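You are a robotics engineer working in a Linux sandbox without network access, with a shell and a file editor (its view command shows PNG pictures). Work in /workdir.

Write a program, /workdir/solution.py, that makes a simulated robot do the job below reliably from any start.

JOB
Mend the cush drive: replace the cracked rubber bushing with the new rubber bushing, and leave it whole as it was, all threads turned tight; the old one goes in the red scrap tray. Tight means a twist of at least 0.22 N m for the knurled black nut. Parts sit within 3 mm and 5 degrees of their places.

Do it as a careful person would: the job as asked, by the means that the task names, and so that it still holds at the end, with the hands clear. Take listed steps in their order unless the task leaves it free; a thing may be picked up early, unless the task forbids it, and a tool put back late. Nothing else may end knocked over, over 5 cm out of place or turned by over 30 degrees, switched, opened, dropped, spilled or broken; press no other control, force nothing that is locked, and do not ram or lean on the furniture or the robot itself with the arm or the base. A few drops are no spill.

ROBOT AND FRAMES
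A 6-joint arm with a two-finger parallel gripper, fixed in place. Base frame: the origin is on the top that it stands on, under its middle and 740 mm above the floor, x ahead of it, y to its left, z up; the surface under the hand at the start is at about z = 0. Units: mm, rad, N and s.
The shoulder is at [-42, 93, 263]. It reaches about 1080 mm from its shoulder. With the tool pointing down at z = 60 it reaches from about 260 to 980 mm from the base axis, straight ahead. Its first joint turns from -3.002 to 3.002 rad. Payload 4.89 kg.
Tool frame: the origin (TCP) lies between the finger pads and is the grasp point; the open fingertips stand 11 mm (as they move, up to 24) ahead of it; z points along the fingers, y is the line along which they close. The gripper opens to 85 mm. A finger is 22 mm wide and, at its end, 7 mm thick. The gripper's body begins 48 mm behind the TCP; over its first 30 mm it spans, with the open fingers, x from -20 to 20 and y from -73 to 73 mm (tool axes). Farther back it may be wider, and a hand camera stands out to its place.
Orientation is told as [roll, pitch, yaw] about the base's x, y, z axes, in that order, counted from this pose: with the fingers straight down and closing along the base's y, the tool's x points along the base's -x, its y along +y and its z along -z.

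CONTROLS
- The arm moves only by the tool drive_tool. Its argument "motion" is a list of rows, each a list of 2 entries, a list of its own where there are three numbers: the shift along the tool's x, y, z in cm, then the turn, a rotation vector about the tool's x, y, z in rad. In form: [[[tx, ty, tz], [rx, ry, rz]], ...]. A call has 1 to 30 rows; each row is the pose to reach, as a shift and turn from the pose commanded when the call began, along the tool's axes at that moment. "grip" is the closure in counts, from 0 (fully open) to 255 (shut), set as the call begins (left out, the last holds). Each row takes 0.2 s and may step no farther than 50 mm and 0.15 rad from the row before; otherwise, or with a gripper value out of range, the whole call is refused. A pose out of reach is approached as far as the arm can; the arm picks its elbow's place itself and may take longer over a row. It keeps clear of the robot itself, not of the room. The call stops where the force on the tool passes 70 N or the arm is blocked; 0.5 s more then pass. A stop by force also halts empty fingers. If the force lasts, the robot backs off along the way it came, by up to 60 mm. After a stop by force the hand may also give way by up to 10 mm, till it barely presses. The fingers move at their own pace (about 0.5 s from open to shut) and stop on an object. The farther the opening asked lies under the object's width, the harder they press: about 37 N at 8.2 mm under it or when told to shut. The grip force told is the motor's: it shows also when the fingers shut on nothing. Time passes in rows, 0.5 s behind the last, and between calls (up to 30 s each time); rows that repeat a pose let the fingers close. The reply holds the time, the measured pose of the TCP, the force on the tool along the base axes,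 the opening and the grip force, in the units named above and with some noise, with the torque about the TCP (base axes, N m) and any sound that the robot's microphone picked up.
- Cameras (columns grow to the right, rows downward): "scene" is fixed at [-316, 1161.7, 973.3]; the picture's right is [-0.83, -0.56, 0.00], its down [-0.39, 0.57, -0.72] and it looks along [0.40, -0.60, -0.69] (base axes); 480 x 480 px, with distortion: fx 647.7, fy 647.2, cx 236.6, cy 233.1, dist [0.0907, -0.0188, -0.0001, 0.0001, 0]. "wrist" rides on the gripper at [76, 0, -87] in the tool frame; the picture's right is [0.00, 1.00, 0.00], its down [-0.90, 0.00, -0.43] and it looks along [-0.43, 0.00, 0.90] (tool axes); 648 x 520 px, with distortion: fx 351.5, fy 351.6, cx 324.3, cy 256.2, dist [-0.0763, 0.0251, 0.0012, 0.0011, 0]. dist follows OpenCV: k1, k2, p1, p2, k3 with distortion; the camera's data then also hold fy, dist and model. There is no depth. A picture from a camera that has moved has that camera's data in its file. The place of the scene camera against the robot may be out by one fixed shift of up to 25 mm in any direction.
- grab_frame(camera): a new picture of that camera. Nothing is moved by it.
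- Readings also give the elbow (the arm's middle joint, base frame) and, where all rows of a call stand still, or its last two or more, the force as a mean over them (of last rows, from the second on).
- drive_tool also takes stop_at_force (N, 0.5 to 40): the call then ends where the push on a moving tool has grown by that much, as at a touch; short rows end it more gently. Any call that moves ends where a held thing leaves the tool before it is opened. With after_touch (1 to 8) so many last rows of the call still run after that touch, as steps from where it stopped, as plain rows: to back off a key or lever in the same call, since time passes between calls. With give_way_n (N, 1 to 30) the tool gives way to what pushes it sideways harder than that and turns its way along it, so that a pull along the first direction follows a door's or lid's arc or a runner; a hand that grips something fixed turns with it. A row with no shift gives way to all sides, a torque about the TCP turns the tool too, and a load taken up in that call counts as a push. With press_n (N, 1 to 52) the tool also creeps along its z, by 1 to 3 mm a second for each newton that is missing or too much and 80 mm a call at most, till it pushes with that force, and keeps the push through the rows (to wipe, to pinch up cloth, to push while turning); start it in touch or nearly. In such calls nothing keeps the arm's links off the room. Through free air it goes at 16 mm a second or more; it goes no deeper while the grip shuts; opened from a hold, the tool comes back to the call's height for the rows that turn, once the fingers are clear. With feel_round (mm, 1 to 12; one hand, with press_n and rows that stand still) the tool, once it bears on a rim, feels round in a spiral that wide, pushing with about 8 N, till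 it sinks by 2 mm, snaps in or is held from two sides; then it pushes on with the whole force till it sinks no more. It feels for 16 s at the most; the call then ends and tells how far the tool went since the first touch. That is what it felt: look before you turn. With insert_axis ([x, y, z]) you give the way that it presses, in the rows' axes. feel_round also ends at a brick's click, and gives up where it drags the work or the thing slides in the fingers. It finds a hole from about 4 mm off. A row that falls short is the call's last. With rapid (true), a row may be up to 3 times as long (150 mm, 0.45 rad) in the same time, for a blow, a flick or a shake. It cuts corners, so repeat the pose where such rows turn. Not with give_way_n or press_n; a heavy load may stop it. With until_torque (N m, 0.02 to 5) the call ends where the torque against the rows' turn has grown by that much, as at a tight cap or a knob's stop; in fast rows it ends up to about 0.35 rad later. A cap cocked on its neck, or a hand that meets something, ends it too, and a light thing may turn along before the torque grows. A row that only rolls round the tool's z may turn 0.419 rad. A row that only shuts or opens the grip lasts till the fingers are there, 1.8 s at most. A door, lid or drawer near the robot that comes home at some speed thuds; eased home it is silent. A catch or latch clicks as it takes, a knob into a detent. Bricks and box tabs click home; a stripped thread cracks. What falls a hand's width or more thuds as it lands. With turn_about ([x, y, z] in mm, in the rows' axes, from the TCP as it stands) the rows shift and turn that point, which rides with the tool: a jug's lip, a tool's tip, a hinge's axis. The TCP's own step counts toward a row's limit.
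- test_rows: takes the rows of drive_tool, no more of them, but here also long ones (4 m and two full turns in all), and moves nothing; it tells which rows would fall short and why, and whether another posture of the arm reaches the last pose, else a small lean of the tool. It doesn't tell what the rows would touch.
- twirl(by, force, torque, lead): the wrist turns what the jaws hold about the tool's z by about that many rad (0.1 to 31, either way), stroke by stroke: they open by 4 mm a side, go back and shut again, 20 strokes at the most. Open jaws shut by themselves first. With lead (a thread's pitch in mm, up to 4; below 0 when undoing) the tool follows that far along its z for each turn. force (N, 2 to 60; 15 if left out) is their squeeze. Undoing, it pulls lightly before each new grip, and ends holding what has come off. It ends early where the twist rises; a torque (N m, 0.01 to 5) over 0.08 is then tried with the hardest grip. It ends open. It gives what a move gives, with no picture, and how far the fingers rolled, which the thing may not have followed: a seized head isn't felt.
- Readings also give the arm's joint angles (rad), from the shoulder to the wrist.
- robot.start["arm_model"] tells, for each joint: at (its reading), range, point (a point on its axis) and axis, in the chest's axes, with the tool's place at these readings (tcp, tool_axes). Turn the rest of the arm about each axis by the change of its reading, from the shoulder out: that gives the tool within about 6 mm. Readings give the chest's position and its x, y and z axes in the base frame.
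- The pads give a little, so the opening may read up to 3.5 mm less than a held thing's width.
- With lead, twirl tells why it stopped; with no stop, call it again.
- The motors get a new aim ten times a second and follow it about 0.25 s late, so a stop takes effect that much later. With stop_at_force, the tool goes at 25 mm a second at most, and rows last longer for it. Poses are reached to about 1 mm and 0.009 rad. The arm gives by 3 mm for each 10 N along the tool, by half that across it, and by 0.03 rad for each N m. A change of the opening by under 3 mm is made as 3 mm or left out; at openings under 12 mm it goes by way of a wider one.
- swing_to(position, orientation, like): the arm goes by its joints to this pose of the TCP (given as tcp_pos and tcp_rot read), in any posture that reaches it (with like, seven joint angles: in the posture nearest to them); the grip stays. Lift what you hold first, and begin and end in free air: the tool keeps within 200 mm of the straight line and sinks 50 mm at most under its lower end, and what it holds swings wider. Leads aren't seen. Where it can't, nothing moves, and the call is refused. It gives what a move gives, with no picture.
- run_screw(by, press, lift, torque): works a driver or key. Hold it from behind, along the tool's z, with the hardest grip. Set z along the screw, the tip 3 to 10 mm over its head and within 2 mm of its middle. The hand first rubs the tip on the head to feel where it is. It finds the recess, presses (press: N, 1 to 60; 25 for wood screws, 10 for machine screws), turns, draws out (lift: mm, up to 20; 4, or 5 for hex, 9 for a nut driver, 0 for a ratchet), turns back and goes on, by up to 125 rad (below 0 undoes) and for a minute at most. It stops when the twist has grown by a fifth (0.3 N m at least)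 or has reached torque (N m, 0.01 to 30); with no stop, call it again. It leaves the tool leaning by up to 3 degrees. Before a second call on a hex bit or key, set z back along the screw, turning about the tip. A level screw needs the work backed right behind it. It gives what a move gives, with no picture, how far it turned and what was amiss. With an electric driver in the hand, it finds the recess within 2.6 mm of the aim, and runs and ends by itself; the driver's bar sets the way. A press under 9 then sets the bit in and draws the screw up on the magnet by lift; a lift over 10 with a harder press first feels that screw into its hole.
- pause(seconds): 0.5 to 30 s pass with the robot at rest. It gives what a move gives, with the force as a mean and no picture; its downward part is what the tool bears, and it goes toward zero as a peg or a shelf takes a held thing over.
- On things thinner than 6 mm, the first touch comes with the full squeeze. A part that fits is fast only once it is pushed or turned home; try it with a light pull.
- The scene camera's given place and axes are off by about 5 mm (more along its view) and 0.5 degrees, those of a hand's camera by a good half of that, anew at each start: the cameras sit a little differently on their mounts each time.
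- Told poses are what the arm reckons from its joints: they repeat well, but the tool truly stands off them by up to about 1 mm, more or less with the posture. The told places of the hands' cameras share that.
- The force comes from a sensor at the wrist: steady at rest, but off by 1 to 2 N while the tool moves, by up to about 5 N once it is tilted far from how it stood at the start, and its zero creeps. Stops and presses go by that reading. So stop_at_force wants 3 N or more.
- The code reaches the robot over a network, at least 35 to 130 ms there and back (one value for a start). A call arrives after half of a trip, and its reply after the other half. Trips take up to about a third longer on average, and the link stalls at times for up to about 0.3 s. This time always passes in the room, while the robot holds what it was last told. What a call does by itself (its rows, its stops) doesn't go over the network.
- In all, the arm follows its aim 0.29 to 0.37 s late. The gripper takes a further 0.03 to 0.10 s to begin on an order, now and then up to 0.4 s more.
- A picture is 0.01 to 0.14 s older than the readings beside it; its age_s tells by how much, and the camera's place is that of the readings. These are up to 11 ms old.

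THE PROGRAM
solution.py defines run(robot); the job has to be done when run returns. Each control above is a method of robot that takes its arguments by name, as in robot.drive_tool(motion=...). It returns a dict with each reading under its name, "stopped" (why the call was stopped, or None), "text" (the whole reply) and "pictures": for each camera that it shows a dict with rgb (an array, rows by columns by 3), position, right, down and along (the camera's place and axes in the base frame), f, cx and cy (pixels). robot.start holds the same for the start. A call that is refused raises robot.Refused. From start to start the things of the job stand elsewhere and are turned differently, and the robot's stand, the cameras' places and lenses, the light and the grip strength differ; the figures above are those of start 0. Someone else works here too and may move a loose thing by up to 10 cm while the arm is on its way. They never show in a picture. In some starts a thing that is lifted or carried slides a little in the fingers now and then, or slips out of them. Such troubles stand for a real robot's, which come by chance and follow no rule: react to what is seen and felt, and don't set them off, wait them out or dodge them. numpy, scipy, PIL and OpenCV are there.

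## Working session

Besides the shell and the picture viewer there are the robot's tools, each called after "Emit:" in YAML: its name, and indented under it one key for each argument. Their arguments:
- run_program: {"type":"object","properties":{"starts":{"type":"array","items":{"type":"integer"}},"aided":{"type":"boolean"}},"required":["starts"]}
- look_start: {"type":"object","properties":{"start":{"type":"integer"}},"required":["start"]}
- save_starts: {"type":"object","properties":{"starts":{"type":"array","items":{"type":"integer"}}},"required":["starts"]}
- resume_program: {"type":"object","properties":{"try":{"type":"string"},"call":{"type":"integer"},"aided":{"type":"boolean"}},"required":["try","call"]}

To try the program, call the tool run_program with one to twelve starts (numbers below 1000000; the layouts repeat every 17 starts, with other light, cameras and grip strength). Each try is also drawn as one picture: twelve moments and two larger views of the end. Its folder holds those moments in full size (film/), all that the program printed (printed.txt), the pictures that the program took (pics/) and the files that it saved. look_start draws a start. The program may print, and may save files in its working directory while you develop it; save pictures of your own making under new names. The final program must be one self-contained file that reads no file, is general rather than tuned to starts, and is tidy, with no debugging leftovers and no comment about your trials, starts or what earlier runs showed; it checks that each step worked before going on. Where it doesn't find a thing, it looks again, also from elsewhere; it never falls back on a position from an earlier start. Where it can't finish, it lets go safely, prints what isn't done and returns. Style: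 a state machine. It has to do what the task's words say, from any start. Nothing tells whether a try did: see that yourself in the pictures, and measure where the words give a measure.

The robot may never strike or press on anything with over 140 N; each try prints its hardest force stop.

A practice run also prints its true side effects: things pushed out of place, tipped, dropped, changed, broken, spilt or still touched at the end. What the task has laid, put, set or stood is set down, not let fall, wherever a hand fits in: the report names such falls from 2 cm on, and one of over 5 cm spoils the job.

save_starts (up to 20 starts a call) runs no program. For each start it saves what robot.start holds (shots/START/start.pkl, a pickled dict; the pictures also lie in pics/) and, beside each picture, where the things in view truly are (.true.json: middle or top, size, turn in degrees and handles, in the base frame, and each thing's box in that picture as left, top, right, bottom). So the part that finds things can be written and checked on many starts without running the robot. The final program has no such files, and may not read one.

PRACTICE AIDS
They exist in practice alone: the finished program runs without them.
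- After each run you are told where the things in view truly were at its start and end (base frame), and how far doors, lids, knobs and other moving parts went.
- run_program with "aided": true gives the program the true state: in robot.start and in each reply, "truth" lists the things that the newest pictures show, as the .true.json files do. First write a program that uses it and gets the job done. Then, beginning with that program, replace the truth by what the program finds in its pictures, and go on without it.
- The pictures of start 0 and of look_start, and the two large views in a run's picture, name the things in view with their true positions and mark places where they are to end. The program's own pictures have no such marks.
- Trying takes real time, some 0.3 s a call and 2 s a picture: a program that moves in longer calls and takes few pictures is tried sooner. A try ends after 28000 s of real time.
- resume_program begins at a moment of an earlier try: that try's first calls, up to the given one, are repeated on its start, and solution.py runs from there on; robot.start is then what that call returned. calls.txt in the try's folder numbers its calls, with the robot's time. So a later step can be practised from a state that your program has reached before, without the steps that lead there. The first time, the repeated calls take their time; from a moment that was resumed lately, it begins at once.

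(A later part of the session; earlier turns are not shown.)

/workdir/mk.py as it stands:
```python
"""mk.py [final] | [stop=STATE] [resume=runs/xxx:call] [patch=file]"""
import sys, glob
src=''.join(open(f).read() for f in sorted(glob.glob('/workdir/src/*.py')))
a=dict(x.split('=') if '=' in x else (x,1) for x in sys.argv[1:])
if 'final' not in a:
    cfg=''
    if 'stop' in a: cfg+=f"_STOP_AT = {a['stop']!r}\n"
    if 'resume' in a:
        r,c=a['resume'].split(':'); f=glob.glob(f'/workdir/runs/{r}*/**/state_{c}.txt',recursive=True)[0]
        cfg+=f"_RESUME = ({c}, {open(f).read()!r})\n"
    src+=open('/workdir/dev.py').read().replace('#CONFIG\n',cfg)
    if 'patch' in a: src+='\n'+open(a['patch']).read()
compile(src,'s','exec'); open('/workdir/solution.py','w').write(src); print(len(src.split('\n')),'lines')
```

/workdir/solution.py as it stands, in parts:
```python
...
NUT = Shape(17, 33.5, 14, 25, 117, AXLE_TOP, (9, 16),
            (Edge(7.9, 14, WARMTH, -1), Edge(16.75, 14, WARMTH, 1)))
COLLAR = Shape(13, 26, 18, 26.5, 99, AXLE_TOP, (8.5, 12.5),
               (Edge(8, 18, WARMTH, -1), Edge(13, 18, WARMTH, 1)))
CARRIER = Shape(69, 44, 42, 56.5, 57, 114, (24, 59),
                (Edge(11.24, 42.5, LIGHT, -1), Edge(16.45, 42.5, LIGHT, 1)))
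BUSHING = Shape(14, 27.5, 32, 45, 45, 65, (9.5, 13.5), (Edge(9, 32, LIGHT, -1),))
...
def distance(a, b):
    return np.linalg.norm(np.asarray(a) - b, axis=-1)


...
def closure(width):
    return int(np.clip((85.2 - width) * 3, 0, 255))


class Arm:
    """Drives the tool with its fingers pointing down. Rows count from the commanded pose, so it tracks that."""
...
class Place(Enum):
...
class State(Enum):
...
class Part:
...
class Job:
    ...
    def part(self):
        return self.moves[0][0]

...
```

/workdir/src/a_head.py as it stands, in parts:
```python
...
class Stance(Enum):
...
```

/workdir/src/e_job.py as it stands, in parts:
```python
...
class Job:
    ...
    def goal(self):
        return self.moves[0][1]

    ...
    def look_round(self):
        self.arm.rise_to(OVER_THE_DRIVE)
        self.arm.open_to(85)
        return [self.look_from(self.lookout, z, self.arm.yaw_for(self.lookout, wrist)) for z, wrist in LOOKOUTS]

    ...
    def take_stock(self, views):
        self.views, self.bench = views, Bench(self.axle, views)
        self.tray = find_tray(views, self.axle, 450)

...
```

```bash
        if part is self.cracked or not (in_the_open and self.inspect(xy)):
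            part.place = Place.TRAY if in_tray else Place.ASTRAY
            part.xy, part.foot, part.stance = xy, max(middle[2] - 14, 0), Stance.LYING

    # Handling

    def hover(self, yaw):
        """Brings the open fingers to just above the present part."""
        part, arm = self.part, self.arm
        arm.move(at_height(part.xy, part.foot + part.shape.height + FINGERTIPS + 6), turn=wrap(yaw - arm.yaw))

    def grasp(self):
        """Lowers the open fingers round the present part and shuts them."""
        part, shape, arm = self.part, self.part.shape, self.arm
        z = part.foot + shape.grip
        if shape is BUSHING and part.place is not Place.BENCH:
            z = max(z, POCKET_RIM + FINGERTIPS + 1)
        if arm.feel(arm.position[2] - z, 7) and arm.position[2] > z + 2.5:
            self.note_snags()
            raise Trouble('the fingers met something on their way down')
        if not arm.shut_on(shape.width):
            raise Trouble('the fingers missed it')
        self.hang, self.held_yaw = arm.position[2] - part.foot, part.yaw - arm.yaw

    def note_snags(self):
        arm = self.arm
        self.snags += list(arm.position[:2] + heading(arm.yaw + QUARTER) * [[1], [-1]] * (arm.width / 2 + 4))

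    def lift_out(self, rise, force):
        if self.arm.feel(-rise, force):
            raise Trouble('it sticks')
        self.part.place = Place.HAND

    def let_go(self, spread=12):
        """Opens the fingers, and rises clear of the part."""
        arm, part = self.arm, self.part
        part.place, part.xy, part.yaw = Place.LOST, arm.position[:2], arm.yaw + self.held_yaw
        arm.open_to(arm.width + spread)
        arm.move(arm.position + [0, 0, 45], lean=arm.lean)

    def set_down(self, xy, yaw, floor):
        """Lowers the held part till it stands, and lets go."""
        self.go(xy, floor + self.hang + 45, yaw)
        if not self.arm.feel(66, 4, gently=27) or self.held_foot > floor + 20:
            self.snags.append(xy)
            raise Trouble('it did not come to stand where it should')
        self.let_go()

    def pull_test(self):
        """Whether the thread holds the nut against a light pull."""
        self.arm.roll(0, hold=2)
        resting = self.arm.force[2]
        self.arm.roll(0, 2.0, hold=3)
        holds = self.arm.force[2] < resting - 2.0
        self.arm.roll(0, -2.0)
        return holds

    def regrip(self, wrist, lightly=False):
        """Lets go of the nut on the axle and takes it again with the wrist at this angle."""
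        self.arm.open_to(NUT.opening, roll=wrist - self.arm.wrist)
        if not self.arm.shut_on(NUT.width, lightly=lightly):
            raise Trouble('the fingers missed it')

    def peak_twist(self):
        """Turns the nut on by small steps in the full grip, till the twist is high enough. Gives the highest felt."""
        self.regrip(min(self.arm.wrist, 0.0))
        peak = 0.0
        for _ in range(20):
            self.arm.roll(0.04, hold=2)
            peak = max(peak, self.arm.reply['torque'][2])
            if peak >= TIGHTEN_TO:
                break
        return peak

    def line_up_carrier(self):
        """The turn that brings the held carrier's pins over the bushings."""
        arm = self.arm
        _, bolts = find_bolts(arm.look(), arm.position[:2], self.held_foot)
        sides = [bolts[index] - bolts[(index + 1) % 4] for index in bolts if (index + 1) % 4 in bolts]
        if not sides:
            return 0.0
        turn = np.mean([wrap(self.drive_yaw - np.arctan2(y, x), QUARTER) for x, y, _ in sides])
        print('dbg line up', len(sides), round(turn, 3))
        return turn if abs(turn) > 0.02 else 0.0

    # The states

    def find_drive(self):
        """Goes above what looks like the sprocket. If nothing does, the hand feels its way to other viewpoints."""
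        arm = self.arm
        home, bearing = arm.position[:2], np.arctan2(*(arm.position[:2] - arm.pivot)[::-1])
        vantages = [home] + [arm.pivot + 480 * heading(bearing + side) for side in (0, 0.7, -0.7)]
        for vantage in [None] + vantages:
            if vantage is None:
                views = [View(self.robot.start['pictures']['scene'])]
            else:
                arm.rise_to(500)
                arm.move(at_height(vantage, 500), stop_at_force=8)
                views = [arm.look(), View(self.robot.grab_frame(camera='scene')['pictures']['scene'])]
            guesses = [xy for view in views for xy in sprocket_places(view, (0, 0), 900, CARRIER.seat, 5)]
            for guess in filter(arm.reaches, guesses):
                view = self.look_from(guess, LOOKOUT_HEIGHT, arm.yaw)
                for xy in sprocket_places(view, guess, 60, CARRIER.seat, 2):
                    pose = carrier_pose(view, xy, CARRIER.seat)
                    if pose:
                        self.axle, self.drive_yaw = pose
                        return State.TRUE_CAMERA
        raise Trouble('the drive was not found')

    def true_camera(self):
        """Finds the drive's exact place, and the camera's on the hand, from views of the bolts from all sides."""
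        arm = self.arm
        self.lookout = self.axle
        self.views = self.look_round()
        views = list(self.views)
        for wrist in (None, -1.0, 1.0, 2.8):
            if wrist is not None:
                views.append(self.look_from(self.lookout, 250, arm.yaw_for(self.lookout, wrist)))
            for _ in range(2):
                sightings = []
                for view in views:
                    view.remount(arm.camera_error)
                    for xy in sprocket_places(view, self.axle, 20, CARRIER.seat, 2)[:1]:
                        for bolt in find_bolts(view, xy, CARRIER.seat)[1].values():
                            index = distance(bolt_places(xy, self.drive_yaw), bolt[:2]).argmin()
                            sightings.append((view, index, view.project(bolt)))
                arm.camera_error, self.axle, self.drive_yaw, miss = fit_camera(sightings, self.axle, self.drive_yaw)
            if len(sightings) >= 14 and miss < 0.7:
                return State.SURVEY
        raise Trouble('the pictures of the drive do not agree with each other')

    def survey(self):
        """Maps the bench, and notes where the parts are."""
        self.take_stock([view.remount(self.arm.camera_error) for view in self.views])
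        self.views_before = self.views
        for part in self.nut, self.collar, self.carrier:
            part.xy, part.foot, part.yaw = self.axle, part.shape.seat, self.drive_yaw
        seen = [sighting.xy for view in self.views for sighting in self.sightings(view, self.new, self.axle, 400)]
        if seen:
            self.new.place, self.new.xy = Place.BENCH, max(seen, key=lambda xy: np.sum(distance(seen, xy) < 6))
        return State.NEXT_MOVE

    def next_move(self):
        """Strikes off the present move if it is done, and else picks its next step from where the part is."""
        part = self.part
        if part.place is self.goal:
            if len(self.moves) == 1:
                print('The cush drive is mended.')
                return State.DONE
            self.moves.pop(0)
            self.views_before, self.snags = self.views, []
            return State.NEXT_MOVE
        if part.place is Place.HAND:
            return {Place.BENCH: State.PARK, Place.TRAY: State.SCRAP, Place.HOME: State.FIT}[self.goal]
        if part.tries > self.MOST_TRIES:
            return State.GIVE_UP
        if part is self.cracked and self.pocket is None:
            return State.FIND_CRACKED
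        if part is self.cracked and self.tray is None:
            return State.FIND_TRAY
        if part.place in (Place.HOME, Place.PERCHED):
            return State.UNSCREW if part is self.nut else State.TAKE_OUT
        return {Place.LOST: State.SEARCH, Place.BENCH: State.PICK_UP}.get(part.place, State.FISH_OUT)

    def find_cracked(self):
        """Picks out the bushing whose rubber has gone brown."""
        pockets = bolt_places(self.axle, self.drive_yaw)
        closer = ([self.look_from(self.axle, 190, self.drive_yaw + turn) for turn in QUARTER * np.arange(4)]
                  for _ in range(1))
        for views, margin in zip(chain([self.views], closer), (0.2, 0.08)):
            warmth = [np.median([face_tone(view, BUSHING, at_height(xy, BUSHING.seat))[0] for view in views])
                      for xy in pockets]
            print('dbg warmth', np.round(warmth, 2).tolist())
            second, first = np.sort(warmth)[-2:]
            if first > second + margin:
                self.pocket = self.cracked.xy = pockets[np.argmax(warmth)]
                self.cracked.foot = BUSHING.seat
                return State.NEXT_MOVE
        print('None of the bushings looks cracked.')
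        return State.GIVE_UP

    def find_tray(self):
        for view in self.look_farther():
            self.tray = find_tray([view], self.axle, 600)
            if self.tray is not None:
                return State.NEXT_MOVE
        print('The scrap tray is nowhere to be seen.')
        return State.GIVE_UP

    def search(self):
        """Looks closely at all that might be the part: near its last place first, and then farther out."""
        part = self.part
        last, ruled_out = self.axle if part.xy is None else part.xy, []
        for view in chain(self.views, self.look_farther()):
            for seen in self.sightings(view, part, last, 600):
                if all(distance(seen.xy, xy) > 30 for xy in ruled_out):
                    if self.inspect(seen.xy):
                        return State.NEXT_MOVE
                    ruled_out.append(seen.xy)
        part.tries += self.MOST_TRIES // 2
        raise Trouble('it is nowhere to be seen within reach')

    def unscrew(self):
        arm, nut = self.arm, self.nut
        arm.open_to(NUT.opening)
        self.go(self.axle, OVER_THE_DRIVE, arm.yaw_for(self.axle, STROKE / 2))
        self.hover(arm.yaw)
        self.grasp()
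        self.nut_is_tight = False
        for stroke in range(15):
            if stroke:
                self.regrip(STROKE / 2)
            arm.roll(-STROKE, PITCH * STROKE / TURN)
            nut.foot += PITCH * STROKE / TURN
            if nut.foot > NUT.seat + 8.5 and not self.pull_test():
                self.lift_out(AXLE_TOP + 4 - self.held_foot, 12)
                return State.NEXT_MOVE
        raise Trouble('it does not come off')

    def take_out(self):
        arm, part = self.arm, self.part
        if part is self.carrier and part.place is Place.PERCHED:
            poses = filter(None, (carrier_pose(view, self.axle, part.foot) for view in self.views))
            part.yaw += next((wrap(yaw - part.yaw, QUARTER) for _, yaw in poses), 0.0)
        arm.open_to(part.shape.opening - 2 * (part.shape is BUSHING))
        self.go(self.seat, OVER_THE_DRIVE, self.seat_yaw())
        self.hover(arm.yaw)
        self.grasp()
        self.lift_out(part.shape.entry + 4 - part.foot, 40)
        return State.NEXT_MOVE

    def pick_up(self):
        arm, part = self.arm, self.part
        arm.open_to(part.shape.opening + 2)
        if not self.inspect(part.xy):
            raise Trouble('it is not where it was')
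        if part.stance is not Stance.UPRIGHT:
            return State.TIP_OVER
        self.hover(arm.yaw + wrap(part.yaw - arm.yaw, QUARTER) * (part is self.carrier))
        foot, share = match_edges(arm.look(), part.shape, at_height(part.xy, 0), 6)
        print('dbg hover', round(share, 2), foot[:2] - part.xy)
        if share < 0.3 or distance(foot[:2], part.xy) > 3:
            raise Trouble('it has been moved')
        self.grasp()
        part.place = Place.HAND
        return State.NEXT_MOVE

    def fish_out(self):
        """Takes a fallen part however it lies. One that is still needed goes to the bench first."""
        arm, part = self.arm, self.part
        opening = 2 * part.shape.radius + 20
        arm.open_to(opening)
        self.go(part.xy, part.foot + FINGERTIPS + 48, self.roomiest(part.xy, EVERY_WAY, opening, foot=part.foot))
        if arm.feel(54, 6, gently=20):
            arm.roll(0, 1.5)
        self.note_snags()
        if not arm.shut_on(28, give_or_take=17):
            raise Trouble('the fingers missed it')
        self.hang = max(arm.position[2] - part.foot, FINGERTIPS) + 6
        self.lift_out(30, 15)
        if self.goal is Place.HOME:
            self.moves.insert(0, (part, Place.BENCH))
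        return State.NEXT_MOVE

    def tip_over(self):
        """Gives a part a quarter turn towards upright: takes it leaning one way and sets it down leaning the other."""
        arm, part, shape = self.arm, self.part, self.part.shape
        lying, opening = part.stance is Stance.LYING, shape.opening + 4
        take, leave = (-0.35, 0.79) if lying else (-0.42, 1.12)
        yaws = part.yaw + (np.array([0, np.pi]) if lying else EVERY_WAY)
        if lying and shape is NUT and self.hand_gaps(part.xy, yaws[:1], opening, take).min() > 0:
            yaws = yaws[:1]
        yaw = self.roomiest(part.xy, yaws, opening, take)
        middle = at_height(part.xy, shape.radius if lying else shape.height / 2)
        tcp = middle - 16 * tool_axes(0, take, yaw)[:, 2]
        tcp[2] = max(tcp[2], FINGERTIPS + 2.5)
        arm.open_to(opening)
        self.go(part.xy, 150, yaw)
        arm.move(tcp + [0, 0, 90], lean=take)
        if arm.feel(90, 6) and arm.position[2] > tcp[2] + 6 or not arm.shut_on(shape.width):
            part.place = Place.ASTRAY
            self.withdraw()
            return State.NEXT_MOVE
        ahead = (middle - arm.position) @ arm.axes
        self.hang = 40
        self.lift_out(30, 15)
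        arm.move(arm.position + [0, 0, 35])

        spot = self.free_spot()
        sideways = arm.bearing(spot) + QUARTER * np.array([[1], [-1]]) + np.linspace(-0.8, 0.8, 5)
        yaw = self.roomiest(spot, sideways.ravel(), opening, leave)
        self.go(spot, self.hang + 60, yaw)
        arm.move(at_height(spot, 100) - tool_axes(0, leave, yaw) @ ahead, lean=leave)
        if not arm.feel(100, 5, gently=30) or (arm.position + arm.axes @ ahead)[2] > 32:
            self.snags.append(spot)
            raise Trouble('it did not come down to the bench')
        self.let_go(spread=16)
        self.withdraw()
        return State.REVIEW

    def park(self):
        spot = self.free_spot()
        self.set_down(spot, self.roomiest(spot, self.arm.yaw + EVERY_WAY, self.part.shape.opening), 0)
        return State.REVIEW

    def scrap(self):
        self.set_down(self.tray.mean(0), self.arm.yaw, 4)
        return State.REVIEW

    def fit(self):
        """Lowers the held part onto its seat. Where it catches, it is twisted, and then felt round, under a light push."""
        arm, part, shape = self.arm, self.part, self.part.shape
        self.go(self.seat, shape.entry + self.hang + 14, self.seat_yaw())
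        turn = self.line_up_carrier() if part is self.carrier else 0.0
        arm.move(at_height(self.seat, shape.entry + self.hang + 9), turn=turn)
        for remedy in (None, 'twist', 'twist', 'feel round'):
            if remedy == 'feel round':
                arm.roll(0, hold=2, press_n=12, feel_round=4)
            elif remedy == 'twist' and part is not self.carrier:
                angles = np.copysign([0, 0.15, 0.3, 0.45, 0.6, 0.45, 0.3, 0.15, 0], -arm.wrist)
                arm.drive([(np.zeros(3), [0, 0, angle]) for angle in angles], press_n=8)
            if self.held_foot > shape.home:
                arm.feel(self.held_foot - shape.seat + 4, 10 if part is self.carrier else 5, gently=12)
            if self.held_foot < shape.home:
                break
        else:
            if part is not self.nut:
                raise Trouble('it does not go home')
        if part is self.nut:
            return State.START_THREAD
        self.let_go(spread=10)
        if shape is BUSHING:
            arm.open_to(0)
            arm.feel(arm.position[2] - (shape.seat + shape.height + FINGERTIPS - 6), 12, gently=12)
        return State.REVIEW

    def start_thread(self):
        """Turns the nut under a light push till the thread holds it."""
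        arm = self.arm
        for attempt in range(3):
            if attempt:
                arm.roll(-STROKE, press_n=3)
            arm.roll(STROKE, press_n=5)
            arm.roll(0, 1.5)
            if self.pull_test():
                self.nut.place = Place.PERCHED
                return State.TIGHTEN
        raise Trouble('it does not take the thread')

    def tighten(self):
        """Runs the nut down in a grip that slips before it strains, and then draws it tight."""
        arm = self.arm
        arm.open_to(NUT.opening)
        arm.move(at_height(self.axle, NUT.seat + NUT.grip + 7))
        for _ in range(12):
            self.regrip(-STROKE / 2, lightly=True)
            if arm.roll(STROKE, -PITCH * STROKE / TURN, until_torque=0.12) and self.peak_twist() > TIGHT + 0.06:
                self.nut_is_tight = True
                self.let_go()
                return State.REVIEW
        raise Trouble('it does not come tight')

    def review(self):
        self.part.tries += 1
        self.take_stock(self.look_round())
        if self.seat is not None:
            self.locate()
        return State.NEXT_MOVE

    def withdraw(self):
        """Opens the fingers a little and rises till the hand is upright and clear of the drive."""
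        arm = self.arm
        arm.open_to(arm.width + 8)
        arm.move(at_height(arm.position[:2], arm.position[2] + 40), lean=arm.lean)
        arm.move(at_height(arm.position[:2], max(arm.position[2], OVER_THE_DRIVE)))

    def recover(self):
        """Backs out. A part that is still in the hand and did not fit is set down, to be taken afresh."""
        arm, part = self.arm, self.part
        if not (arm.holding and part.place is Place.HAND):
            self.withdraw()
            return State.REVIEW
        arm.feel(-40, 40)
        arm.move(arm.position + [0, 0, 20])
        if self.goal is Place.HOME:
            self.moves.insert(0, (part, Place.BENCH))
        return State.NEXT_MOVE

    def give_up(self):
        for part, goal in self.moves:
            print(f'Not done: the {part.name} was to be {goal.value}, and is {part.place.value}.')
        if self.arm.holding and self.part.place is Place.HAND:
            self.arm.feel(self.held_foot + 10, 5)
        self.withdraw()
        return State.DONE
E
python3 - <<'E'
v=open('/workdir/src/b_vision.py').read().replace('def true_camera(','def fit_camera('); open('/workdir/src/b_vision.py','w').write(v)
a=open('/workdir/src/d_arm.py').read()
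a=a.replace('''    def bearing(self, xy):''','''    def within_reach(self, xy):
        """The nearest place that the arm reaches easily."""
        away = distance(xy, self.pivot)
        return self.pivot + (xy - self.pivot) * np.clip(away, 310, 810) / away

    def bearing(self, xy):''')
open('/workdir/src/d_arm.py','w').write(a)
j=open('/workdir/src/e_job.py').read()
j=j.replace('''                 if part.place is Place.BENCH and part is not self.part]
''','''                 if part.place is Place.BENCH and part is not self.part] + [(xy, 10) for xy in self.snags]
''')
open('/workdir/src/e_job.py','w').write(j)
E
```

```text
(no output)
```

```bash
cd /workdir; cat > dev.py <<'E'


# ======== development wrapper ========
import json as _json, pickle as _pickle, base64 as _b64, zlib as _zlib, time as _time, traceback as _tb
np.set_printoptions(precision=1, suppress=True, linewidth=200)
_STOP_AT = None
_RESUME = None
_DROP = None
#CONFIG
_TRACE = open('trace.txt', 'w')
_print = print


def _trace(*a):
    _print(*a, file=_TRACE, flush=True)


def print(*a):
    _trace(*a)
    if str(a[0]).split(' ')[0] != 'dbg': _print(*a)


_NAMES = {'nut': 'knurled black nut', 'collar': 'axle collar', 'sprocket carrier': 'gold sprocket carrier',
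          'cracked bushing': 'cracked rubber bushing', 'new bushing': 'new rubber bushing'}


class _Spy:
    def __init__(s, robot):
        s.r = robot; s.start = robot.start; s.Refused = robot.Refused; s.n = _RESUME[0] if _RESUME else 0
        s.job = None; s.state = ''; s.last = robot.start; s.log = open('log.jsonl', 'w'); s.moves = open('moves.jsonl', 'w')
        s.rng = np.random.default_rng(int(np.asarray(robot.start['pictures']['wrist']['rgb'])[::40, ::40].sum()) + (_DROP or {}).get('seed', 0)) if robot.start.get('pictures') and 'wrist' in robot.start['pictures'] else np.random.default_rng(1)
        s.drop_in = None; s.drops = 0

    def raw(s, **kw):
        s.n += 1
        return s.r.drive_tool(**kw)

    def inject(s, kw):
        """Test rig for the recovery: lets the part fall somewhere on its way."""
        j = s.job
        if s.drop_in is None or not j.arm.holding or set(kw) != {'motion'}: return None
        P = np.array([[0, 0, 0]] + [m[0] for m in kw['motion']]) * 10
        D = np.cumsum(np.linalg.norm(np.diff(P, axis=0), axis=1))
        if D[-1] < s.drop_in:
            s.drop_in -= D[-1]; return None
        k = int(np.searchsorted(D, s.drop_in)); f = (D[k] - s.drop_in) / max(np.linalg.norm(P[k + 1] - P[k]), 1e-6)
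        last = [((P[k + 1] * (1 - f) + P[k] * f) / 10).tolist(), kw['motion'][k][1]]
        r = s.raw(motion=kw['motion'][:k] + [last, last])
        near = distance(r['tcp_pos'][:2], j.axle) < 110
        tilt = s.rng.uniform(0, 0.9) * (j.part is not j.carrier) * (r['tcp_pos'][2] > (170 if near else 70)) * (s.rng.random() < _DROP.get('tilt', .7))
        rows = [[[0, 0, 0], [0, float(a), 0]] for a in np.linspace(0, tilt, 8)[1:]]
        if tilt: s.raw(motion=rows)
        s.raw(motion=[[[0, 0, 0], [0, 0, 0]]] * 3, grip=closure(r['width'] + 8))
        if tilt: s.raw(motion=[[m[0], [0, -m[1][1], 0]] for m in rows])
        r = dict(s.raw(motion=[[[0, 0, 0], [0, 0, 0]]], grip=255)); r['stopped'] = 'rig'
        s.drop_in = None; s.drops += 1
        print(f"RIG dropped {j.part.name} at r{distance(r['tcp_pos'][:2], j.axle):.0f} foot{r['tcp_pos'][2] - j.hang:.0f} tilt{tilt:.2f}")
        return r

    def __getattr__(s, name):
        def call(**kw):
            r = s.inject(kw) if name == 'drive_tool' and _DROP else None
            if r is None:
                s.n += 1
                r = getattr(s.r, name)(**kw)
            j = s.job
            if name == 'grab_frame':
                T = r.get('truth', [])
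                s.log.write(_json.dumps(dict(n=s.n, state=s.state, part=j.part.name, goal=j.goal.name, cam=kw['camera'],
                    tcp=list(s.last['tcp_pos']), rot=list(s.last['tcp_rot']), width=s.last['width'], err=list(j.arm.camera_error),
                    off=list(j.arm.camera_offset), hang=j.hang, axle=None if j.axle is None else list(j.axle), yaw=j.drive_yaw,
                    pocket=None if j.pocket is None else list(j.pocket), moves=len(j.moves), truth=T), default=float) + '\n')
                s.log.flush()
                me = [t for t in T if t['name'] == _NAMES[j.part.name]]
                _trace(f'  {s.n} PIC', *[(t['centre'], t['yaw'], t['tilt']) for t in me])
            else:
                s.last = r
                s.moves.write(_json.dumps(dict(n=s.n, state=s.state, part=j.part.name, tcp=r['tcp_pos'], rot=r['tcp_rot'], w=r['width'], held=j.arm.holding,
                    truth={t['name']: [t['centre'], t['yaw'], t['tilt']] for t in r.get('truth', []) if 'centre' in t}), default=float) + '\n'); s.moves.flush()
                extra = [l[:230] for l in r['text'].split('\n') if not l.startswith(('chest', 'elbow', 'joint', 'clock', 'tcp_', 'contact_f', 'mean f', 'torque', 'width', 'finger_f', 'stopped in row', 'stops so far'))]
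                st = r['stopped']
                st = '' if not st else 'TOUCH' if 'changed by as much' in st else 'TORQUE' if 'torque grew' in st else st
                o = {k: v for k, v in kw.items() if k != 'motion'}
                _trace(f"  {s.n} t{r['clock']} {len(kw.get('motion', []))}r {o or ''} p{r['tcp_pos']} r{r['tcp_rot']} q{r['joint angles'][-1]:.1f} F{r.get('mean force', r['contact_force'])} T{r['torque'][2]} w{r['width']} {st} {extra or ''}".replace(', ', ','))
            return r
        return call


def run(robot):
    spy = _Spy(robot)
    if _RESUME:
        job = Job.__new__(Job); job.__dict__, armdict = _load(_RESUME[1]); state = State.NEXT_MOVE
        job.robot = spy; job.arm = Arm.__new__(Arm); job.arm.__dict__ = armdict; job.arm.robot = spy
        if 'tcp_pos' in robot.start: job.arm.reply = robot.start
        spy.last = job.arm.reply; spy.job = job
        job.take_stock(job.look_round()); job.views_before = job.views
    else:
        job = Job(spy); state = State.FIND_DRIVE
    spy.job = job
    for st in State:
        name = st.name.lower()
        if hasattr(job, name):
            def wrapped(f=getattr(job, name), st=st):
                p = job.part
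                if st is State.NEXT_MOVE:
                    if not job.arm.holding: open(f'state_{spy.n}.txt', 'w').write(_dump(job))
                    _trace(f'-- {p.name} {p.place.name} {p.stance.name} {p.xy} foot {p.foot:.1f} yaw {np.degrees(p.yaw):.0f} goal {job.goal.name} tries {p.tries} (after call {spy.n})')
                else:
                    spy.state = st.name
                    _trace(f'== {st.name} {p.name} (after call {spy.n})')
                    if _STOP_AT and st.name == _STOP_AT: return State.DONE
                    spy.drop_in = None
                    if _DROP and st.name in ('PARK', 'SCRAP', 'FIT') and spy.drops < _DROP['n'] and p.tries < 10 and spy.rng.random() < _DROP['p'].get(p.name, 0):
                        spy.drop_in = spy.rng.uniform(5, 230) + (100 if st.name == 'FIT' and p is not job.new else 0)
                t0 = _time.process_time()
                out = f()
                if _time.process_time() - t0 > 6: _trace('dbg cpu', round(_time.process_time() - t0, 1))
                if st is State.SURVEY:
                    _trace('axle', job.axle.round(2).tolist(), 'yaw', round(np.degrees(job.drive_yaw), 2), 'cam', job.arm.camera_error[:3], job.arm.camera_error[3:] * 1000, 'tray', None if job.tray is None else job.tray.mean(0), 'new', job.new.xy)
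                return out
            setattr(job, name, wrapped)
    try:
        job.run(state)
    except Exception:
        print(_tb.format_exc())


def _dump(job):
    def enc(v):
        if isinstance(v, Part): return ('P', job.parts.index(v))
        if isinstance(v, Place): return ('L', v.name)
        if isinstance(v, (list, tuple)): return ('l' if isinstance(v, list) else 't', [enc(x) for x in v])
        if isinstance(v, (View, Bench)): return ('v', None)
        return ('v', v)
    parts = [{k: (x.name if isinstance(x, Enum) else [NUT, COLLAR, CARRIER, BUSHING].index(x) if isinstance(x, Shape) else x) for k, x in p.__dict__.items()} for p in job.parts]
    d = {k: enc(v) for k, v in job.__dict__.items() if k not in ('robot', 'arm') and not callable(v)}
    arm = {k: v for k, v in job.arm.__dict__.items() if k != 'robot'}
    arm['reply'] = {k: v for k, v in arm['reply'].items() if k not in ('pictures', 'truth')}
    return _b64.b64encode(_zlib.compress(_pickle.dumps((parts, d, arm)))).decode()


def _load(text):
    parts, d, arm = _pickle.loads(_zlib.decompress(_b64.b64decode(text)))
    P = [Part(**{**p, 'shape': [NUT, COLLAR, CARRIER, BUSHING][p['shape']], 'place': Place[p['place']], 'stance': Stance[p['stance']]}) for p in parts]
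    def dec(e):
        k, v = e
        if k == 'P': return P[v]
        if k == 'L': return Place[v]
        if k in 'lt': return (list if k == 'l' else tuple)(dec(x) for x in v)
        return v
    return {k: dec(v) for k, v in d.items()}, arm
E
python3 - <<'E'
s=open('/workdir/mk.py').read()
s=s.replace("    if 'resume' in a:","""    if 'drop' in a:
        n,seed,*p=a['drop'].split(','); cfg+=f"_DROP = {dict(n=int(n),seed=int(seed),p=dict(zip(['nut','collar','sprocket carrier','cracked bushing','new bushing'],map(float,p))))!r}\\n"
    if 'resume' in a:""")
open('/workdir/mk.py','w').write(s)
E
python3 mk.py; python3 -m pyflakes solution.py 2>&1 | head
```

```text
1508 lines
python3.13: No module named pyflakes
```

Emit:
run_program:
  starts: [8,10]
  aided: true

```text
start 8: the program ran to its end; ended at 646 s after 435 calls; force stops 11, the hardest at 73 N; side effects: none; picture: runs/023_start8/film.png
truly, at the start (base frame, mm): new rubber bushing middle [257.0, -360.0, 16.0], turned -82.0 degrees; black rubber bushing middle [463.0, -357.0, 61.0], turned 135.0 degrees; gold sprocket carrier middle [421.0, -357.0, 78.0], turned 135.0 degrees; axle collar middle [421.0, -357.0, 108.0], turned 135.0 degrees; knurled black nut middle [421.0, -357.0, 124.0], turned 135.0 degrees; red scrap tray inside top [283.0, -198.0, 4.0], turned 135.0 degrees; small yellow marked gear middle [414.0, -25.0, 9.0], turned 130.0 degrees
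truly, at the end (base frame, mm): new rubber bushing middle [257.0, -360.0, 16.0], turned -82.0 degrees; black rubber bushing middle [379.0, -357.0, 61.0], turned 135.0 degrees; black rubber bushing middle [421.0, -399.0, 61.0], turned 135.0 degrees; black rubber bushing middle [463.0, -357.0, 61.0], turned 135.0 degrees; gold sprocket carrier middle [557.0, -442.0, 21.0], turned 131.0 degrees; axle collar middle [457.0, -181.0, 9.0], turned 146.0 degrees; knurled black nut middle [528.0, -245.0, 7.0], turned -140.0 degrees; cracked rubber bushing middle [425.0, -318.0, 74.0], turned 128.0 degrees; red scrap tray inside top [283.0, -198.0, 4.0], turned 135.0 degrees; red scrap tray middle [283.0, -198.0, 15.0], turned 135.0 degrees
ARK (sprocket carrier): the part slipped out of the fingers
SCRAP (cracked bushing): the part slipped out of the fingers
SEARCH (cracked bushing): stopped in row 13: the force on the tool passed its limit at 70 N (the readings are from after the stop); the commanded pose is now the measured one
RECOVER (cracked bushing): stopped in row 1: the force on the tool passed its limit at 70 N (the readings are from after the stop); the commanded pose is now the measured one
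FISH_OUT (cracked bushing): the fingers missed it
FISH_OUT (cracked bushing): stopped in row 14: the force on the tool passed its limit at 70 N (the readings are from after the stop); the commanded pose is now the measured one
FISH_OUT (cracked bushing): stopped in row 14: the force on the tool passed its limit at 71 N (the readings are from after the stop); the commanded pose is now the measured one
FISH_OUT (cracked bushing): stopped in row 14: the force on the tool passed its limit at 70 N (the readings are from after the stop); the commanded pose is now the measured one
FISH_OUT (cracked bushing): stopped in row 14: the force on the tool passed its limit at 70 N (the readings are from after the stop); the commanded pose is now the measured one
FISH_OUT (cracked bushing): stopped in row 14: the force on the tool passed its limit at 70 N (the readings are from after the stop); the commanded pose is now the measured one
FISH_OUT (cracked bushing): stopped in row 14: the force on the tool passed its limit at 73 N (the readings are from after the stop); the commanded pose is now the measured one
FISH_OUT (cracked bushing): stopped in row 14: the force on the tool passed its limit at 70 N (the readings are from after the stop); the commanded pose is now the measured one
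FISH_OUT (cracked bushing): stopped in row 14: the force on the tool passed its limit at 70 N (the readings are from after the stop); the commanded pose is now the measured one
FISH_OUT (cracked bushing): stopped in row 14: the force on the tool passed its limit at 70 N (the readings are from after the stop); the commanded pose is now the measured one
Not done: the cracked bushing was to be in the scrap tray, and is wherever it has fallen.
Not done: the new bushing was to be home in the drive, and is on the bench.
Not done: the sprocket carrier was to be home in the drive, and is on the bench.
Not done: the collar was to be home in the drive, and is on the bench.
Not done: the nut was to be home in the drive, and is on the bench.

start 10: the program ran to its end; ended at 959 s after 639 calls; force stops 0; side effects: none; picture: runs/023_start10/film.png
truly, at the start (base frame, mm): new rubber bushing middle [893.0, -121.0, 16.0], turned -179.0 degrees; black rubber bushing middle [630.0, -85.0, 61.0], turned -180.0 degrees; black rubber bushing middle [630.0, -25.0, 61.0], turned -180.0 degrees; gold sprocket carrier middle [600.0, -55.0, 78.0], turned -180.0 degrees; axle collar middle [600.0, -55.0, 108.0], turned -180.0 degrees; knurled black nut middle [600.0, -55.0, 124.0], turned -180.0 degrees; cracked rubber bushing middle [570.0, -25.0, 61.0], turned -180.0 degrees; red scrap tray inside top [390.0, -40.0, 4.0], turned -180.0 degrees; small yellow marked gear middle [360.0, 175.0, 9.0], turned 175.0 degrees; red scrap tray middle [390.0, -40.0, 15.0], turned -180.0 degrees
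truly, at the end (base frame, mm): black rubber bushing middle [630.0, -85.0, 61.0], turned 180.0 degrees; black rubber bushing middle [630.0, -25.0, 61.0], turned 180.0 degrees; gold sprocket carrier middle [600.0, -55.0, 78.0], turned -180.0 degrees; axle collar middle [600.0, -55.0, 108.0], turned -113.0 degrees; knurled black nut middle [757.0, -25.0, 7.0], turned -166.0 degrees; cracked rubber bushing middle [389.0, -42.0, 20.0], turned -180.0 degrees; red scrap tray inside top [390.0, -40.0, 4.0], turned -180.0 degrees; leaflet middle [660.0, -318.0, 133.0], turned 174.0 degrees
PICK_UP (new bushing): it is not where it was
FIT (nut): the part slipped out of the fingers
PICK_UP (nut): it is not where it was
PICK_UP (nut): it is not where it was
PICK_UP (nut): it is not where it was
PICK_UP (nut): it is not where it was
SEARCH (nut): it is nowhere to be seen within reach
Not done: the nut was to be home in the drive, and is out of sight.
```

```bash
cd /workdir; grep -v "^  [0-9]* t\|PIC" runs/023_start8/trace.txt | cut -c1-170 | grep -v "dbg lying\|dbg make_out" | head -75; awk '/== PARK sprocket/{f=1} f' runs/023_start8/trace.txt | head -12 | cut -c1-220
```

```text
== FIND_DRIVE nut (after call 0)
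== TRUE_CAMERA nut (after call 2)
== SURVEY nut (after call 17)
axle [420.59, -357.47] yaw 45.07 cam [-1.3 -0.  -1.5] [0.9 0.1 0.5] tray [ 281.1 -198.5] new [ 255.8 -360.7]
-- nut HOME UPRIGHT [ 420.6 -357.5] foot 117.0 yaw 45 goal BENCH tries 0 (after call 17)
== UNSCREW nut (after call 17)
-- nut HAND UPRIGHT [ 420.6 -357.5] foot 126.4 yaw 45 goal BENCH tries 0 (after call 46)
== PARK nut (after call 46)
== REVIEW nut (after call 51)
dbg seat 0.15 [ 0.   0.  -2.5]
dbg stray 0.96 [ 528.6 -243.5   12. ]
-- nut BENCH UPRIGHT [ 528.1 -245.4] foot 0.0 yaw 0 goal BENCH tries 1 (after call 70)
-- collar HOME UPRIGHT [ 420.6 -357.5] foot 99.0 yaw 45 goal BENCH tries 0 (after call 70)
== TAKE_OUT collar (after call 70)
TAKE_OUT (collar): the part slipped out of the fingers
== RECOVER collar (after call 77)
== REVIEW collar (after call 80)
dbg seat 0.55 [0. 0. 2.]
-- collar HOME UPRIGHT [ 420.6 -357.5] foot 101.0 yaw 45 goal BENCH tries 2 (after call 95)
== TAKE_OUT collar (after call 95)
-- collar HAND UPRIGHT [ 420.6 -357.5] foot 101.0 yaw 45 goal BENCH tries 2 (after call 101)
== PARK collar (after call 101)
== REVIEW collar (after call 106)
dbg seat 0.13 [ 2. -2. -3.]
dbg stray 0.89 [ 456.6 -180.5   18. ]
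-- collar BENCH UPRIGHT [ 457. -181.] foot 0.0 yaw 0 goal BENCH tries 3 (after call 125)
-- sprocket carrier HOME UPRIGHT [ 420.6 -357.5] foot 57.0 yaw 45 goal BENCH tries 0 (after call 125)
== TAKE_OUT sprocket carrier (after call 125)
-- sprocket carrier HAND UPRIGHT [ 420.6 -357.5] foot 57.0 yaw 45 goal BENCH tries 0 (after call 132)
== PARK sprocket carrier (after call 132)
PARK (sprocket carrier): the part slipped out of the fingers
== RECOVER sprocket carrier (after call 134)
== REVIEW sprocket carrier (after call 137)
dbg seat 0.08 [ 2.  1. 15.]
-- sprocket carrier LOST UPRIGHT [ 420.6 -357.5] foot 57.0 yaw 45 goal BENCH tries 2 (after call 152)
== SEARCH sprocket carrier (after call 152)
-- sprocket carrier BENCH UPRIGHT [ 556.4 -442.9] foot 0.0 yaw 41 goal BENCH tries 2 (after call 154)
-- cracked bushing HOME UPRIGHT None foot 0.0 yaw 0 goal TRAY tries 0 (after call 154)
== FIND_CRACKED cracked bushing (after call 154)
dbg warmth [-0.27, -0.63, -0.63, -0.64]
-- cracked bushing HOME UPRIGHT [ 420.5 -315. ] foot 45.0 yaw 0 goal TRAY tries 0 (after call 154)
== TAKE_OUT cracked bushing (after call 154)
-- cracked bushing HAND UPRIGHT [ 420.5 -315. ] foot 45.0 yaw 0 goal TRAY tries 0 (after call 162)
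== SCRAP cracked bushing (after call 162)
SCRAP (cracked bushing): the part slipped out of the fingers
== RECOVER cracked bushing (after call 163)
== REVIEW cracked bushing (after call 166)
dbg seat 0.13 [ 1. -2. -3.]
dbg stray 0.35 None
-- cracked bushing LOST UPRIGHT [ 420.5 -315. ] foot 45.0 yaw 0 goal TRAY tries 2 (after call 182)
== SEARCH cracked bushing (after call 182)
SEARCH (cracked bushing): stopped in row 13: the force on the tool passed its limit at 70 N (the readings are from after the stop); the commanded pose is now the measured
== RECOVER cracked bushing (after call 184)
RECOVER (cracked bushing): stopped in row 1: the force on the tool passed its limit at 70 N (the readings are from after the stop); the commanded pose is now the measured
== RECOVER cracked bushing (after call 185)
== REVIEW cracked bushing (after call 188)
dbg seat 0.13 [ 0. -2. -3.]
dbg stray 0.97 [ 243.6 -654.5   12. ]
-- cracked bushing ASTRAY LYING [ 243.6 -654.5] foot 0.0 yaw 0 goal TRAY tries 5 (after call 204)
== FISH_OUT cracked bushing (after call 204)
FISH_OUT (cracked bushing): the fingers missed it
== RECOVER cracked bushing (after call 210)
== REVIEW cracked bushing (after call 213)
dbg seat 0.12 [ 0. -2. -3.]
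dbg stray 0.75 [  81.6 -507.5   18. ]
-- cracked bushing ASTRAY LYING [  81.6 -507.5] foot 4.0 yaw 0 goal TRAY tries 7 (after call 234)
== FISH_OUT cracked bushing (after call 234)
FISH_OUT (cracked bushing): stopped in row 14: the force on the tool passed its limit at 70 N (the readings are from after the stop); the commanded pose is now the measur
== RECOVER cracked bushing (after call 237)
== REVIEW cracked bushing (after call 240)
dbg seat 0.13 [ 0. -2. -3.]
dbg stray 0.74 [ 237.6 -669.5   18. ]
-- cracked bushing ASTRAY LYING [ 237.6 -669.5] foot 4.0 yaw 0 goal TRAY tries 9 (after call 256)
== FISH_OUT cracked bushing (after call 256)
FISH_OUT (cracked bushing): stopped in row 14: the force on the tool passed its limit at 71 N (the readings are from after the stop); the commanded pose is now the measur
== PARK sprocket carrier (after call 132)
  133 t215.5 2r  p[420.3,-357.4,207.3] r[0.0,0.002,0.789] q-1.8 F[-0.1,0.0,-5.1] T-0.02 w43.9  
  134 t217.2 10r  p[581.4,-474.0,205.6] r[0.009,0.005,0.789] q-1.7 F[-0.4,-0.2,0.2] T0.0 w0.0 stopped in row 7: the held thing left the tool; the commanded pose is now the measured one ['heard: thud']
PARK (sprocket carrier): the part slipped out of the fingers
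== RECOVER sprocket carrier (after call 134)
  135 t218.5 2r {'grip': 231} p[581.3,-473.7,206.1] r[0.007,0.005,0.789] q-1.7 F[-0.22,0.07,0.02] T0.0 w7.9  
  136 t219.7 2r  p[581.2,-473.9,246.1] r[-0.004,0.002,0.789] q-1.7 F[-0.3,0.0,-0.4] T-0.01 w7.9  
  137 t220.8 2r  p[581.2,-474.0,246.0] r[-0.004,0.002,0.789] q-1.7 F[-0.3,-0.1,-0.4] T-0.02 w7.9  
== REVIEW sprocket carrier (after call 137)
  138 t222.5 2r {'grip': 0} p[581.2,-474.0,246.0] r[-0.004,0.002,0.789] q-1.7 F[-0.32,0.05,-0.41] T-0.01 w85.2  
  139 t223.7 2r  p[581.3,-473.9,245.9] r[-0.002,0.003,1.552] q-2.5 F[-0.1,-0.1,0.1] T-0.02 w85.2  
  140 t225.6 6r  p[421.4,-356.8,215.5] r[0.002,-0.002,1.551] q-2.6 F[0.0,-0.3,0.1] T0.0 w85.2  
```

View /workdir/runs/023_start8/film.png

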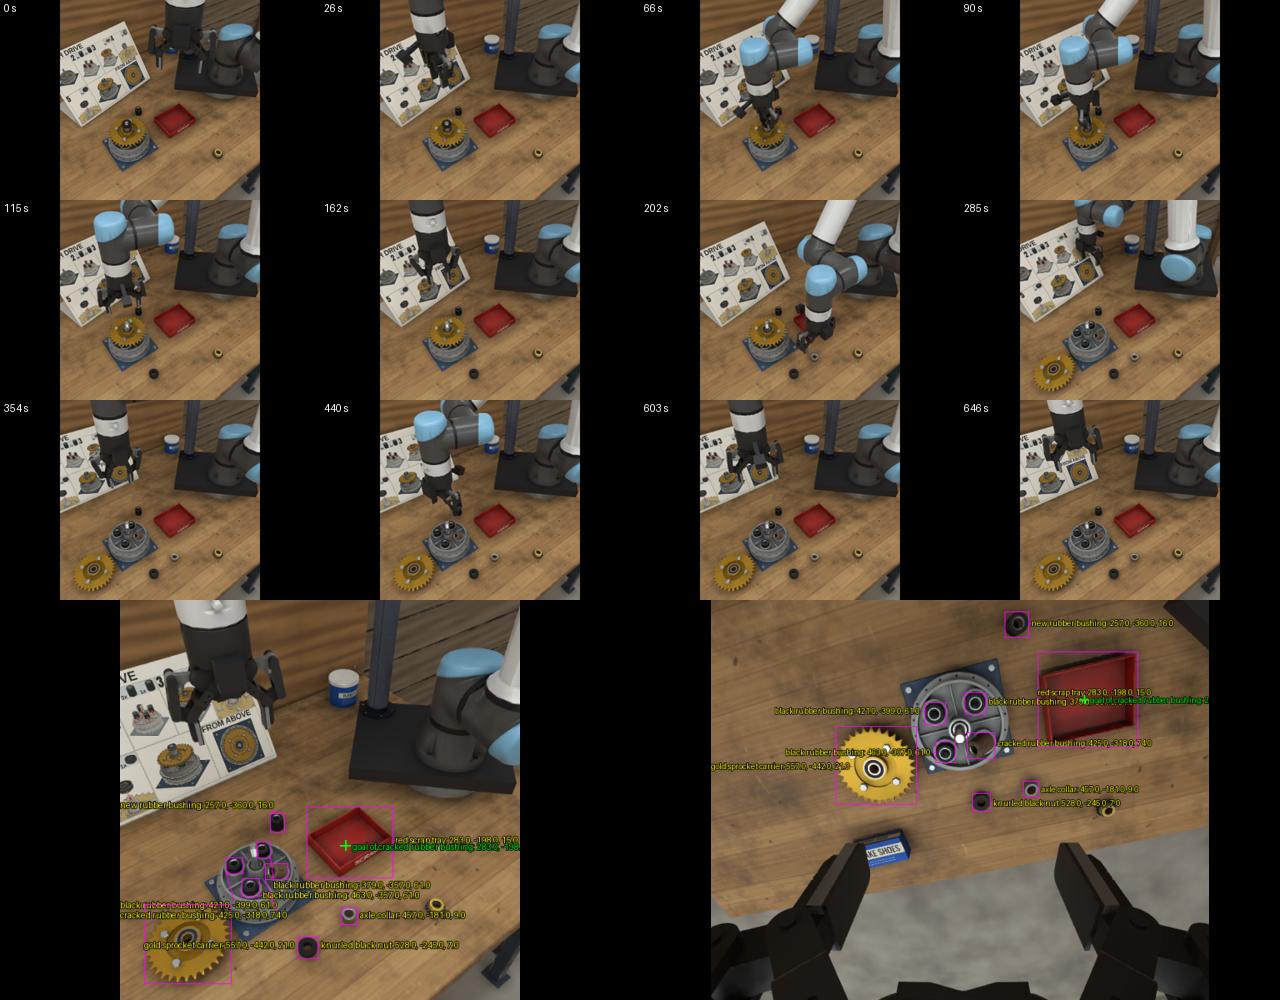

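```bash
cd /workdir; grep -v "^  [0-9]* t\|PIC" runs/023_start10/trace.txt | cut -c1-170 | awk '/new bushing/{f=1} f' | grep -v "^== RE" | head -90; python3 an.py 023
```

```text
-- new bushing BENCH UPRIGHT [ 664.  -119.4] foot 0.0 yaw 0 goal HOME tries 0 (after call 163)
dbg lying 0.5
dbg make_out 0.25 -0.95 -0.38 None
dbg seat 0.18 [-1.   0.  19.5]
dbg stray 0.35 None
-- new bushing LOST UPRIGHT [ 664.  -119.4] foot 0.0 yaw 0 goal HOME tries 2 (after call 185)
== SEARCH new bushing (after call 185)
dbg lying 0.5
dbg make_out 0.38 -0.83 -0.3 None
dbg lying 0.5
dbg make_out 0.42 -0.76 -0.47 None
dbg lying 0.49
dbg make_out 0.42 -0.78 0.07 None
dbg lying 0.44
dbg make_out 0.56 -0.6 -0.04 None
dbg lying 0.5
dbg make_out 0.44 -0.68 -0.58 None
dbg lying 0.5
dbg make_out 0.31 -0.72 -0.09 None
dbg lying 0.45
dbg make_out 0.56 -0.64 -0.03 None
dbg lying 0.5
dbg make_out 0.35 -0.87 -0.26 None
dbg lying 0.5
dbg make_out 0.27 -0.83 -0.4 None
dbg lying 0.41
dbg make_out 0.5 -0.53 0.41 None
dbg lying 0.52
dbg make_out 0.33 -0.22 -0.91 None
dbg lying 0.5
dbg make_out 0.46 -0.73 -0.24 None
dbg lying 0.49
dbg make_out 0.44 -0.74 0.19 None
dbg lying 0.47
dbg make_out 0.48 -0.72 -0.07 None
dbg lying 0.25
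dbg make_out 0.21 -0.49 0.22 None
dbg lying 0.49
dbg make_out 0.42 -0.71 0.48 None
dbg lying 0.49
dbg make_out 0.4 -0.76 -0.12 None
dbg lying 0.43
dbg make_out 0.44 -0.85 0.49 None
dbg lying 0.49
dbg make_out 0.42 -0.71 0.11 None
dbg lying 0.45
dbg make_out 0.33 -0.7 0.25 None
dbg lying 0.49
dbg make_out 0.42 -0.75 -0.39 None
dbg lying 0.47
dbg make_out 0.42 -0.74 0.16 None
dbg lying 0.49
dbg make_out 0.42 -0.51 0.31 None
dbg make_out 1.0 -0.49 -0.62 Sighting(xy=array([ 893.8, -121.2]), stance=<Stance.UPRIGHT: 1>, yaw=0.0)
dbg make_out 1.0 -0.59 -0.71 Sighting(xy=array([ 892.7, -120.3]), stance=<Stance.UPRIGHT: 1>, yaw=0.0)
-- new bushing BENCH UPRIGHT [ 892.7 -120.3] foot 0.0 yaw 0 goal HOME tries 2 (after call 188)
dbg make_out 1.0 -0.59 -0.73 Sighting(xy=array([ 892.8, -120.7]), stance=<Stance.UPRIGHT: 1>, yaw=0.0)
dbg hover 1.0 [0.5 0.2]
-- new bushing HAND UPRIGHT [ 892.8 -120.7] foot 0.0 yaw 0 goal HOME tries 2 (after call 195)
== FIT new bushing (after call 195)
dbg seat 0.99 [0. 0. 0.]
-- new bushing HOME UPRIGHT [569.9 -24.4] foot 45.0 yaw -41 goal HOME tries 3 (after call 221)
-- sprocket carrier BENCH UPRIGHT [795.8 -10.1] foot 0.0 yaw 15 goal HOME tries 1 (after call 221)
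dbg hover 1.0 [ 0.2 -0. ]
-- sprocket carrier HAND UPRIGHT [795.9  -9.9] foot 0.0 yaw 15 goal HOME tries 1 (after call 228)
== FIT sprocket carrier (after call 228)
dbg line up 1 -0.011
dbg seat 0.82 [0.  0.  0.5]
-- sprocket carrier HOME UPRIGHT [600.  -54.4] foot 57.5 yaw 0 goal HOME tries 2 (after call 252)
-- collar BENCH UPRIGHT [659.7  98. ] foot 0.0 yaw 0 goal HOME tries 1 (after call 252)
dbg make_out 0.99 -0.63 0.12 Sighting(xy=array([659.6,  97.9]), stance=<Stance.UPRIGHT: 1>, yaw=0.0)
dbg hover 0.83 [0.1 0.5]
-- collar HAND UPRIGHT [659.6  97.9] foot 0.0 yaw 0 goal HOME tries 1 (after call 260)
== FIT collar (after call 260)
dbg seat 0.58 [0. 0. 0.]
-- collar HOME UPRIGHT [600.  -54.4] foot 99.0 yaw 0 goal HOME tries 2 (after call 282)
-- nut BENCH UPRIGHT [565.1 102.3] foot 0.0 yaw 0 goal HOME tries 1 (after call 282)
dbg make_out 0.92 -0.62 -0.89 Sighting(xy=array([564.8, 102.3]), stance=<Stance.UPRIGHT: 1>, yaw=0.0)
dbg hover 0.78 [0.5 0.1]
-- nut HAND UPRIGHT [564.8 102.3] foot 0.0 yaw 0 goal HOME tries 1 (after call 289)
== FIT nut (after call 289)
FIT (nut): the part slipped out of the fingers
dbg seat 0.15 [ 0.  0. -1.]
dbg stray 0.97 [678.  191.6  12. ]
dbg make_out 0.68 -0.64 -1.07 Sighting(xy=array([678.7, 193.1]), stance=<Stance.INVERTED: 3>, yaw=0.0)
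-- nut BENCH INVERTED [678.7 193.1] foot 0.0 yaw 0 goal HOME tries 3 (after call 310)
dbg lying 0.72
dbg make_out 0.52 -0.03 -1.63 Sighting(xy=array([680.7, 187.1]), stance=<Stance.LYING: 2>, yaw=np.float64(5.410520681182422))
dbg lying 0.46
dbg make_out 0.17 -1.72 0.0 None
runs/023_start10
  slide 81 PARK collar [0.4, 0.0, 0.1, 3.0, -1.0] w25.6 z70.4
  slide 230 FIT sprocket carrier [0.3, 0.1, 2.7, -0.4, 0.0] w44.0 z184.4
  slide 446 TIP_OVER nut [0.3, 0.1, -0.7, -0.1, -24.0] w33.9 z92.1
  slide 449 TIP_OVER nut [-0.2, -0.8, -0.0, 0.9, -64.0] w33.9 z107.8
  slide 484 TIP_OVER nut [-0.2, -0.0, 0.7, -3.1, 19.0] w33.9 z97.2
  slide 488 TIP_OVER nut [-0.6, 0.0, 0.6, -2.8, 43.0] w33.9 z111.1
  slide 489 TIP_OVER nut [0.3, -0.8, -0.3, 1.0, 3.0] w33.9 z24.7
  slide 524 TIP_OVER nut [0.1, -0.1, 0.1, -2.1, -24.0] w33.9 z91.6
  slide 527 TIP_OVER nut [0.2, -0.5, 0.3, -55.8, -64.0] w33.9 z107.8
  slide 562 TIP_OVER nut [0.4, -0.1, 0.4, 48.0, 20.0] w34.4 z96.7
  slide 566 TIP_OVER nut [0.1, -1.1, 0.2, 30.1, 43.0] w34.4 z112.2
  slide 567 TIP_OVER nut [0.1, 0.7, -0.2, 1.0, 3.0] w34.4 z25.0
runs/023_start8
  moved 183..184 SEARCH cracked bushing: leaflet [[139.0, -546.0, 133.0], 148.0, 0] -> [[120.0, -583.0, 133.0], 148.0, 0]
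  moved 196..207 FISH_OUT cracked bushing: leaflet [[120.0, -584.0, 133.0], 148.0, 0] -> [[100.0, -629.0, 133.0], 135.0, 0]
  moved 347..348 RECOVER cracked bushing: leaflet [[101.0, -629.0, 133.0], 135.0, 0] -> [[98.0, -631.0, 135.0], 135.0, 1]
  moved 348..349 RECOVER cracked bushing: leaflet [[98.0, -631.0, 135.0], 135.0, 1] -> [[101.0, -629.0, 133.0], 135.0, 0]
```

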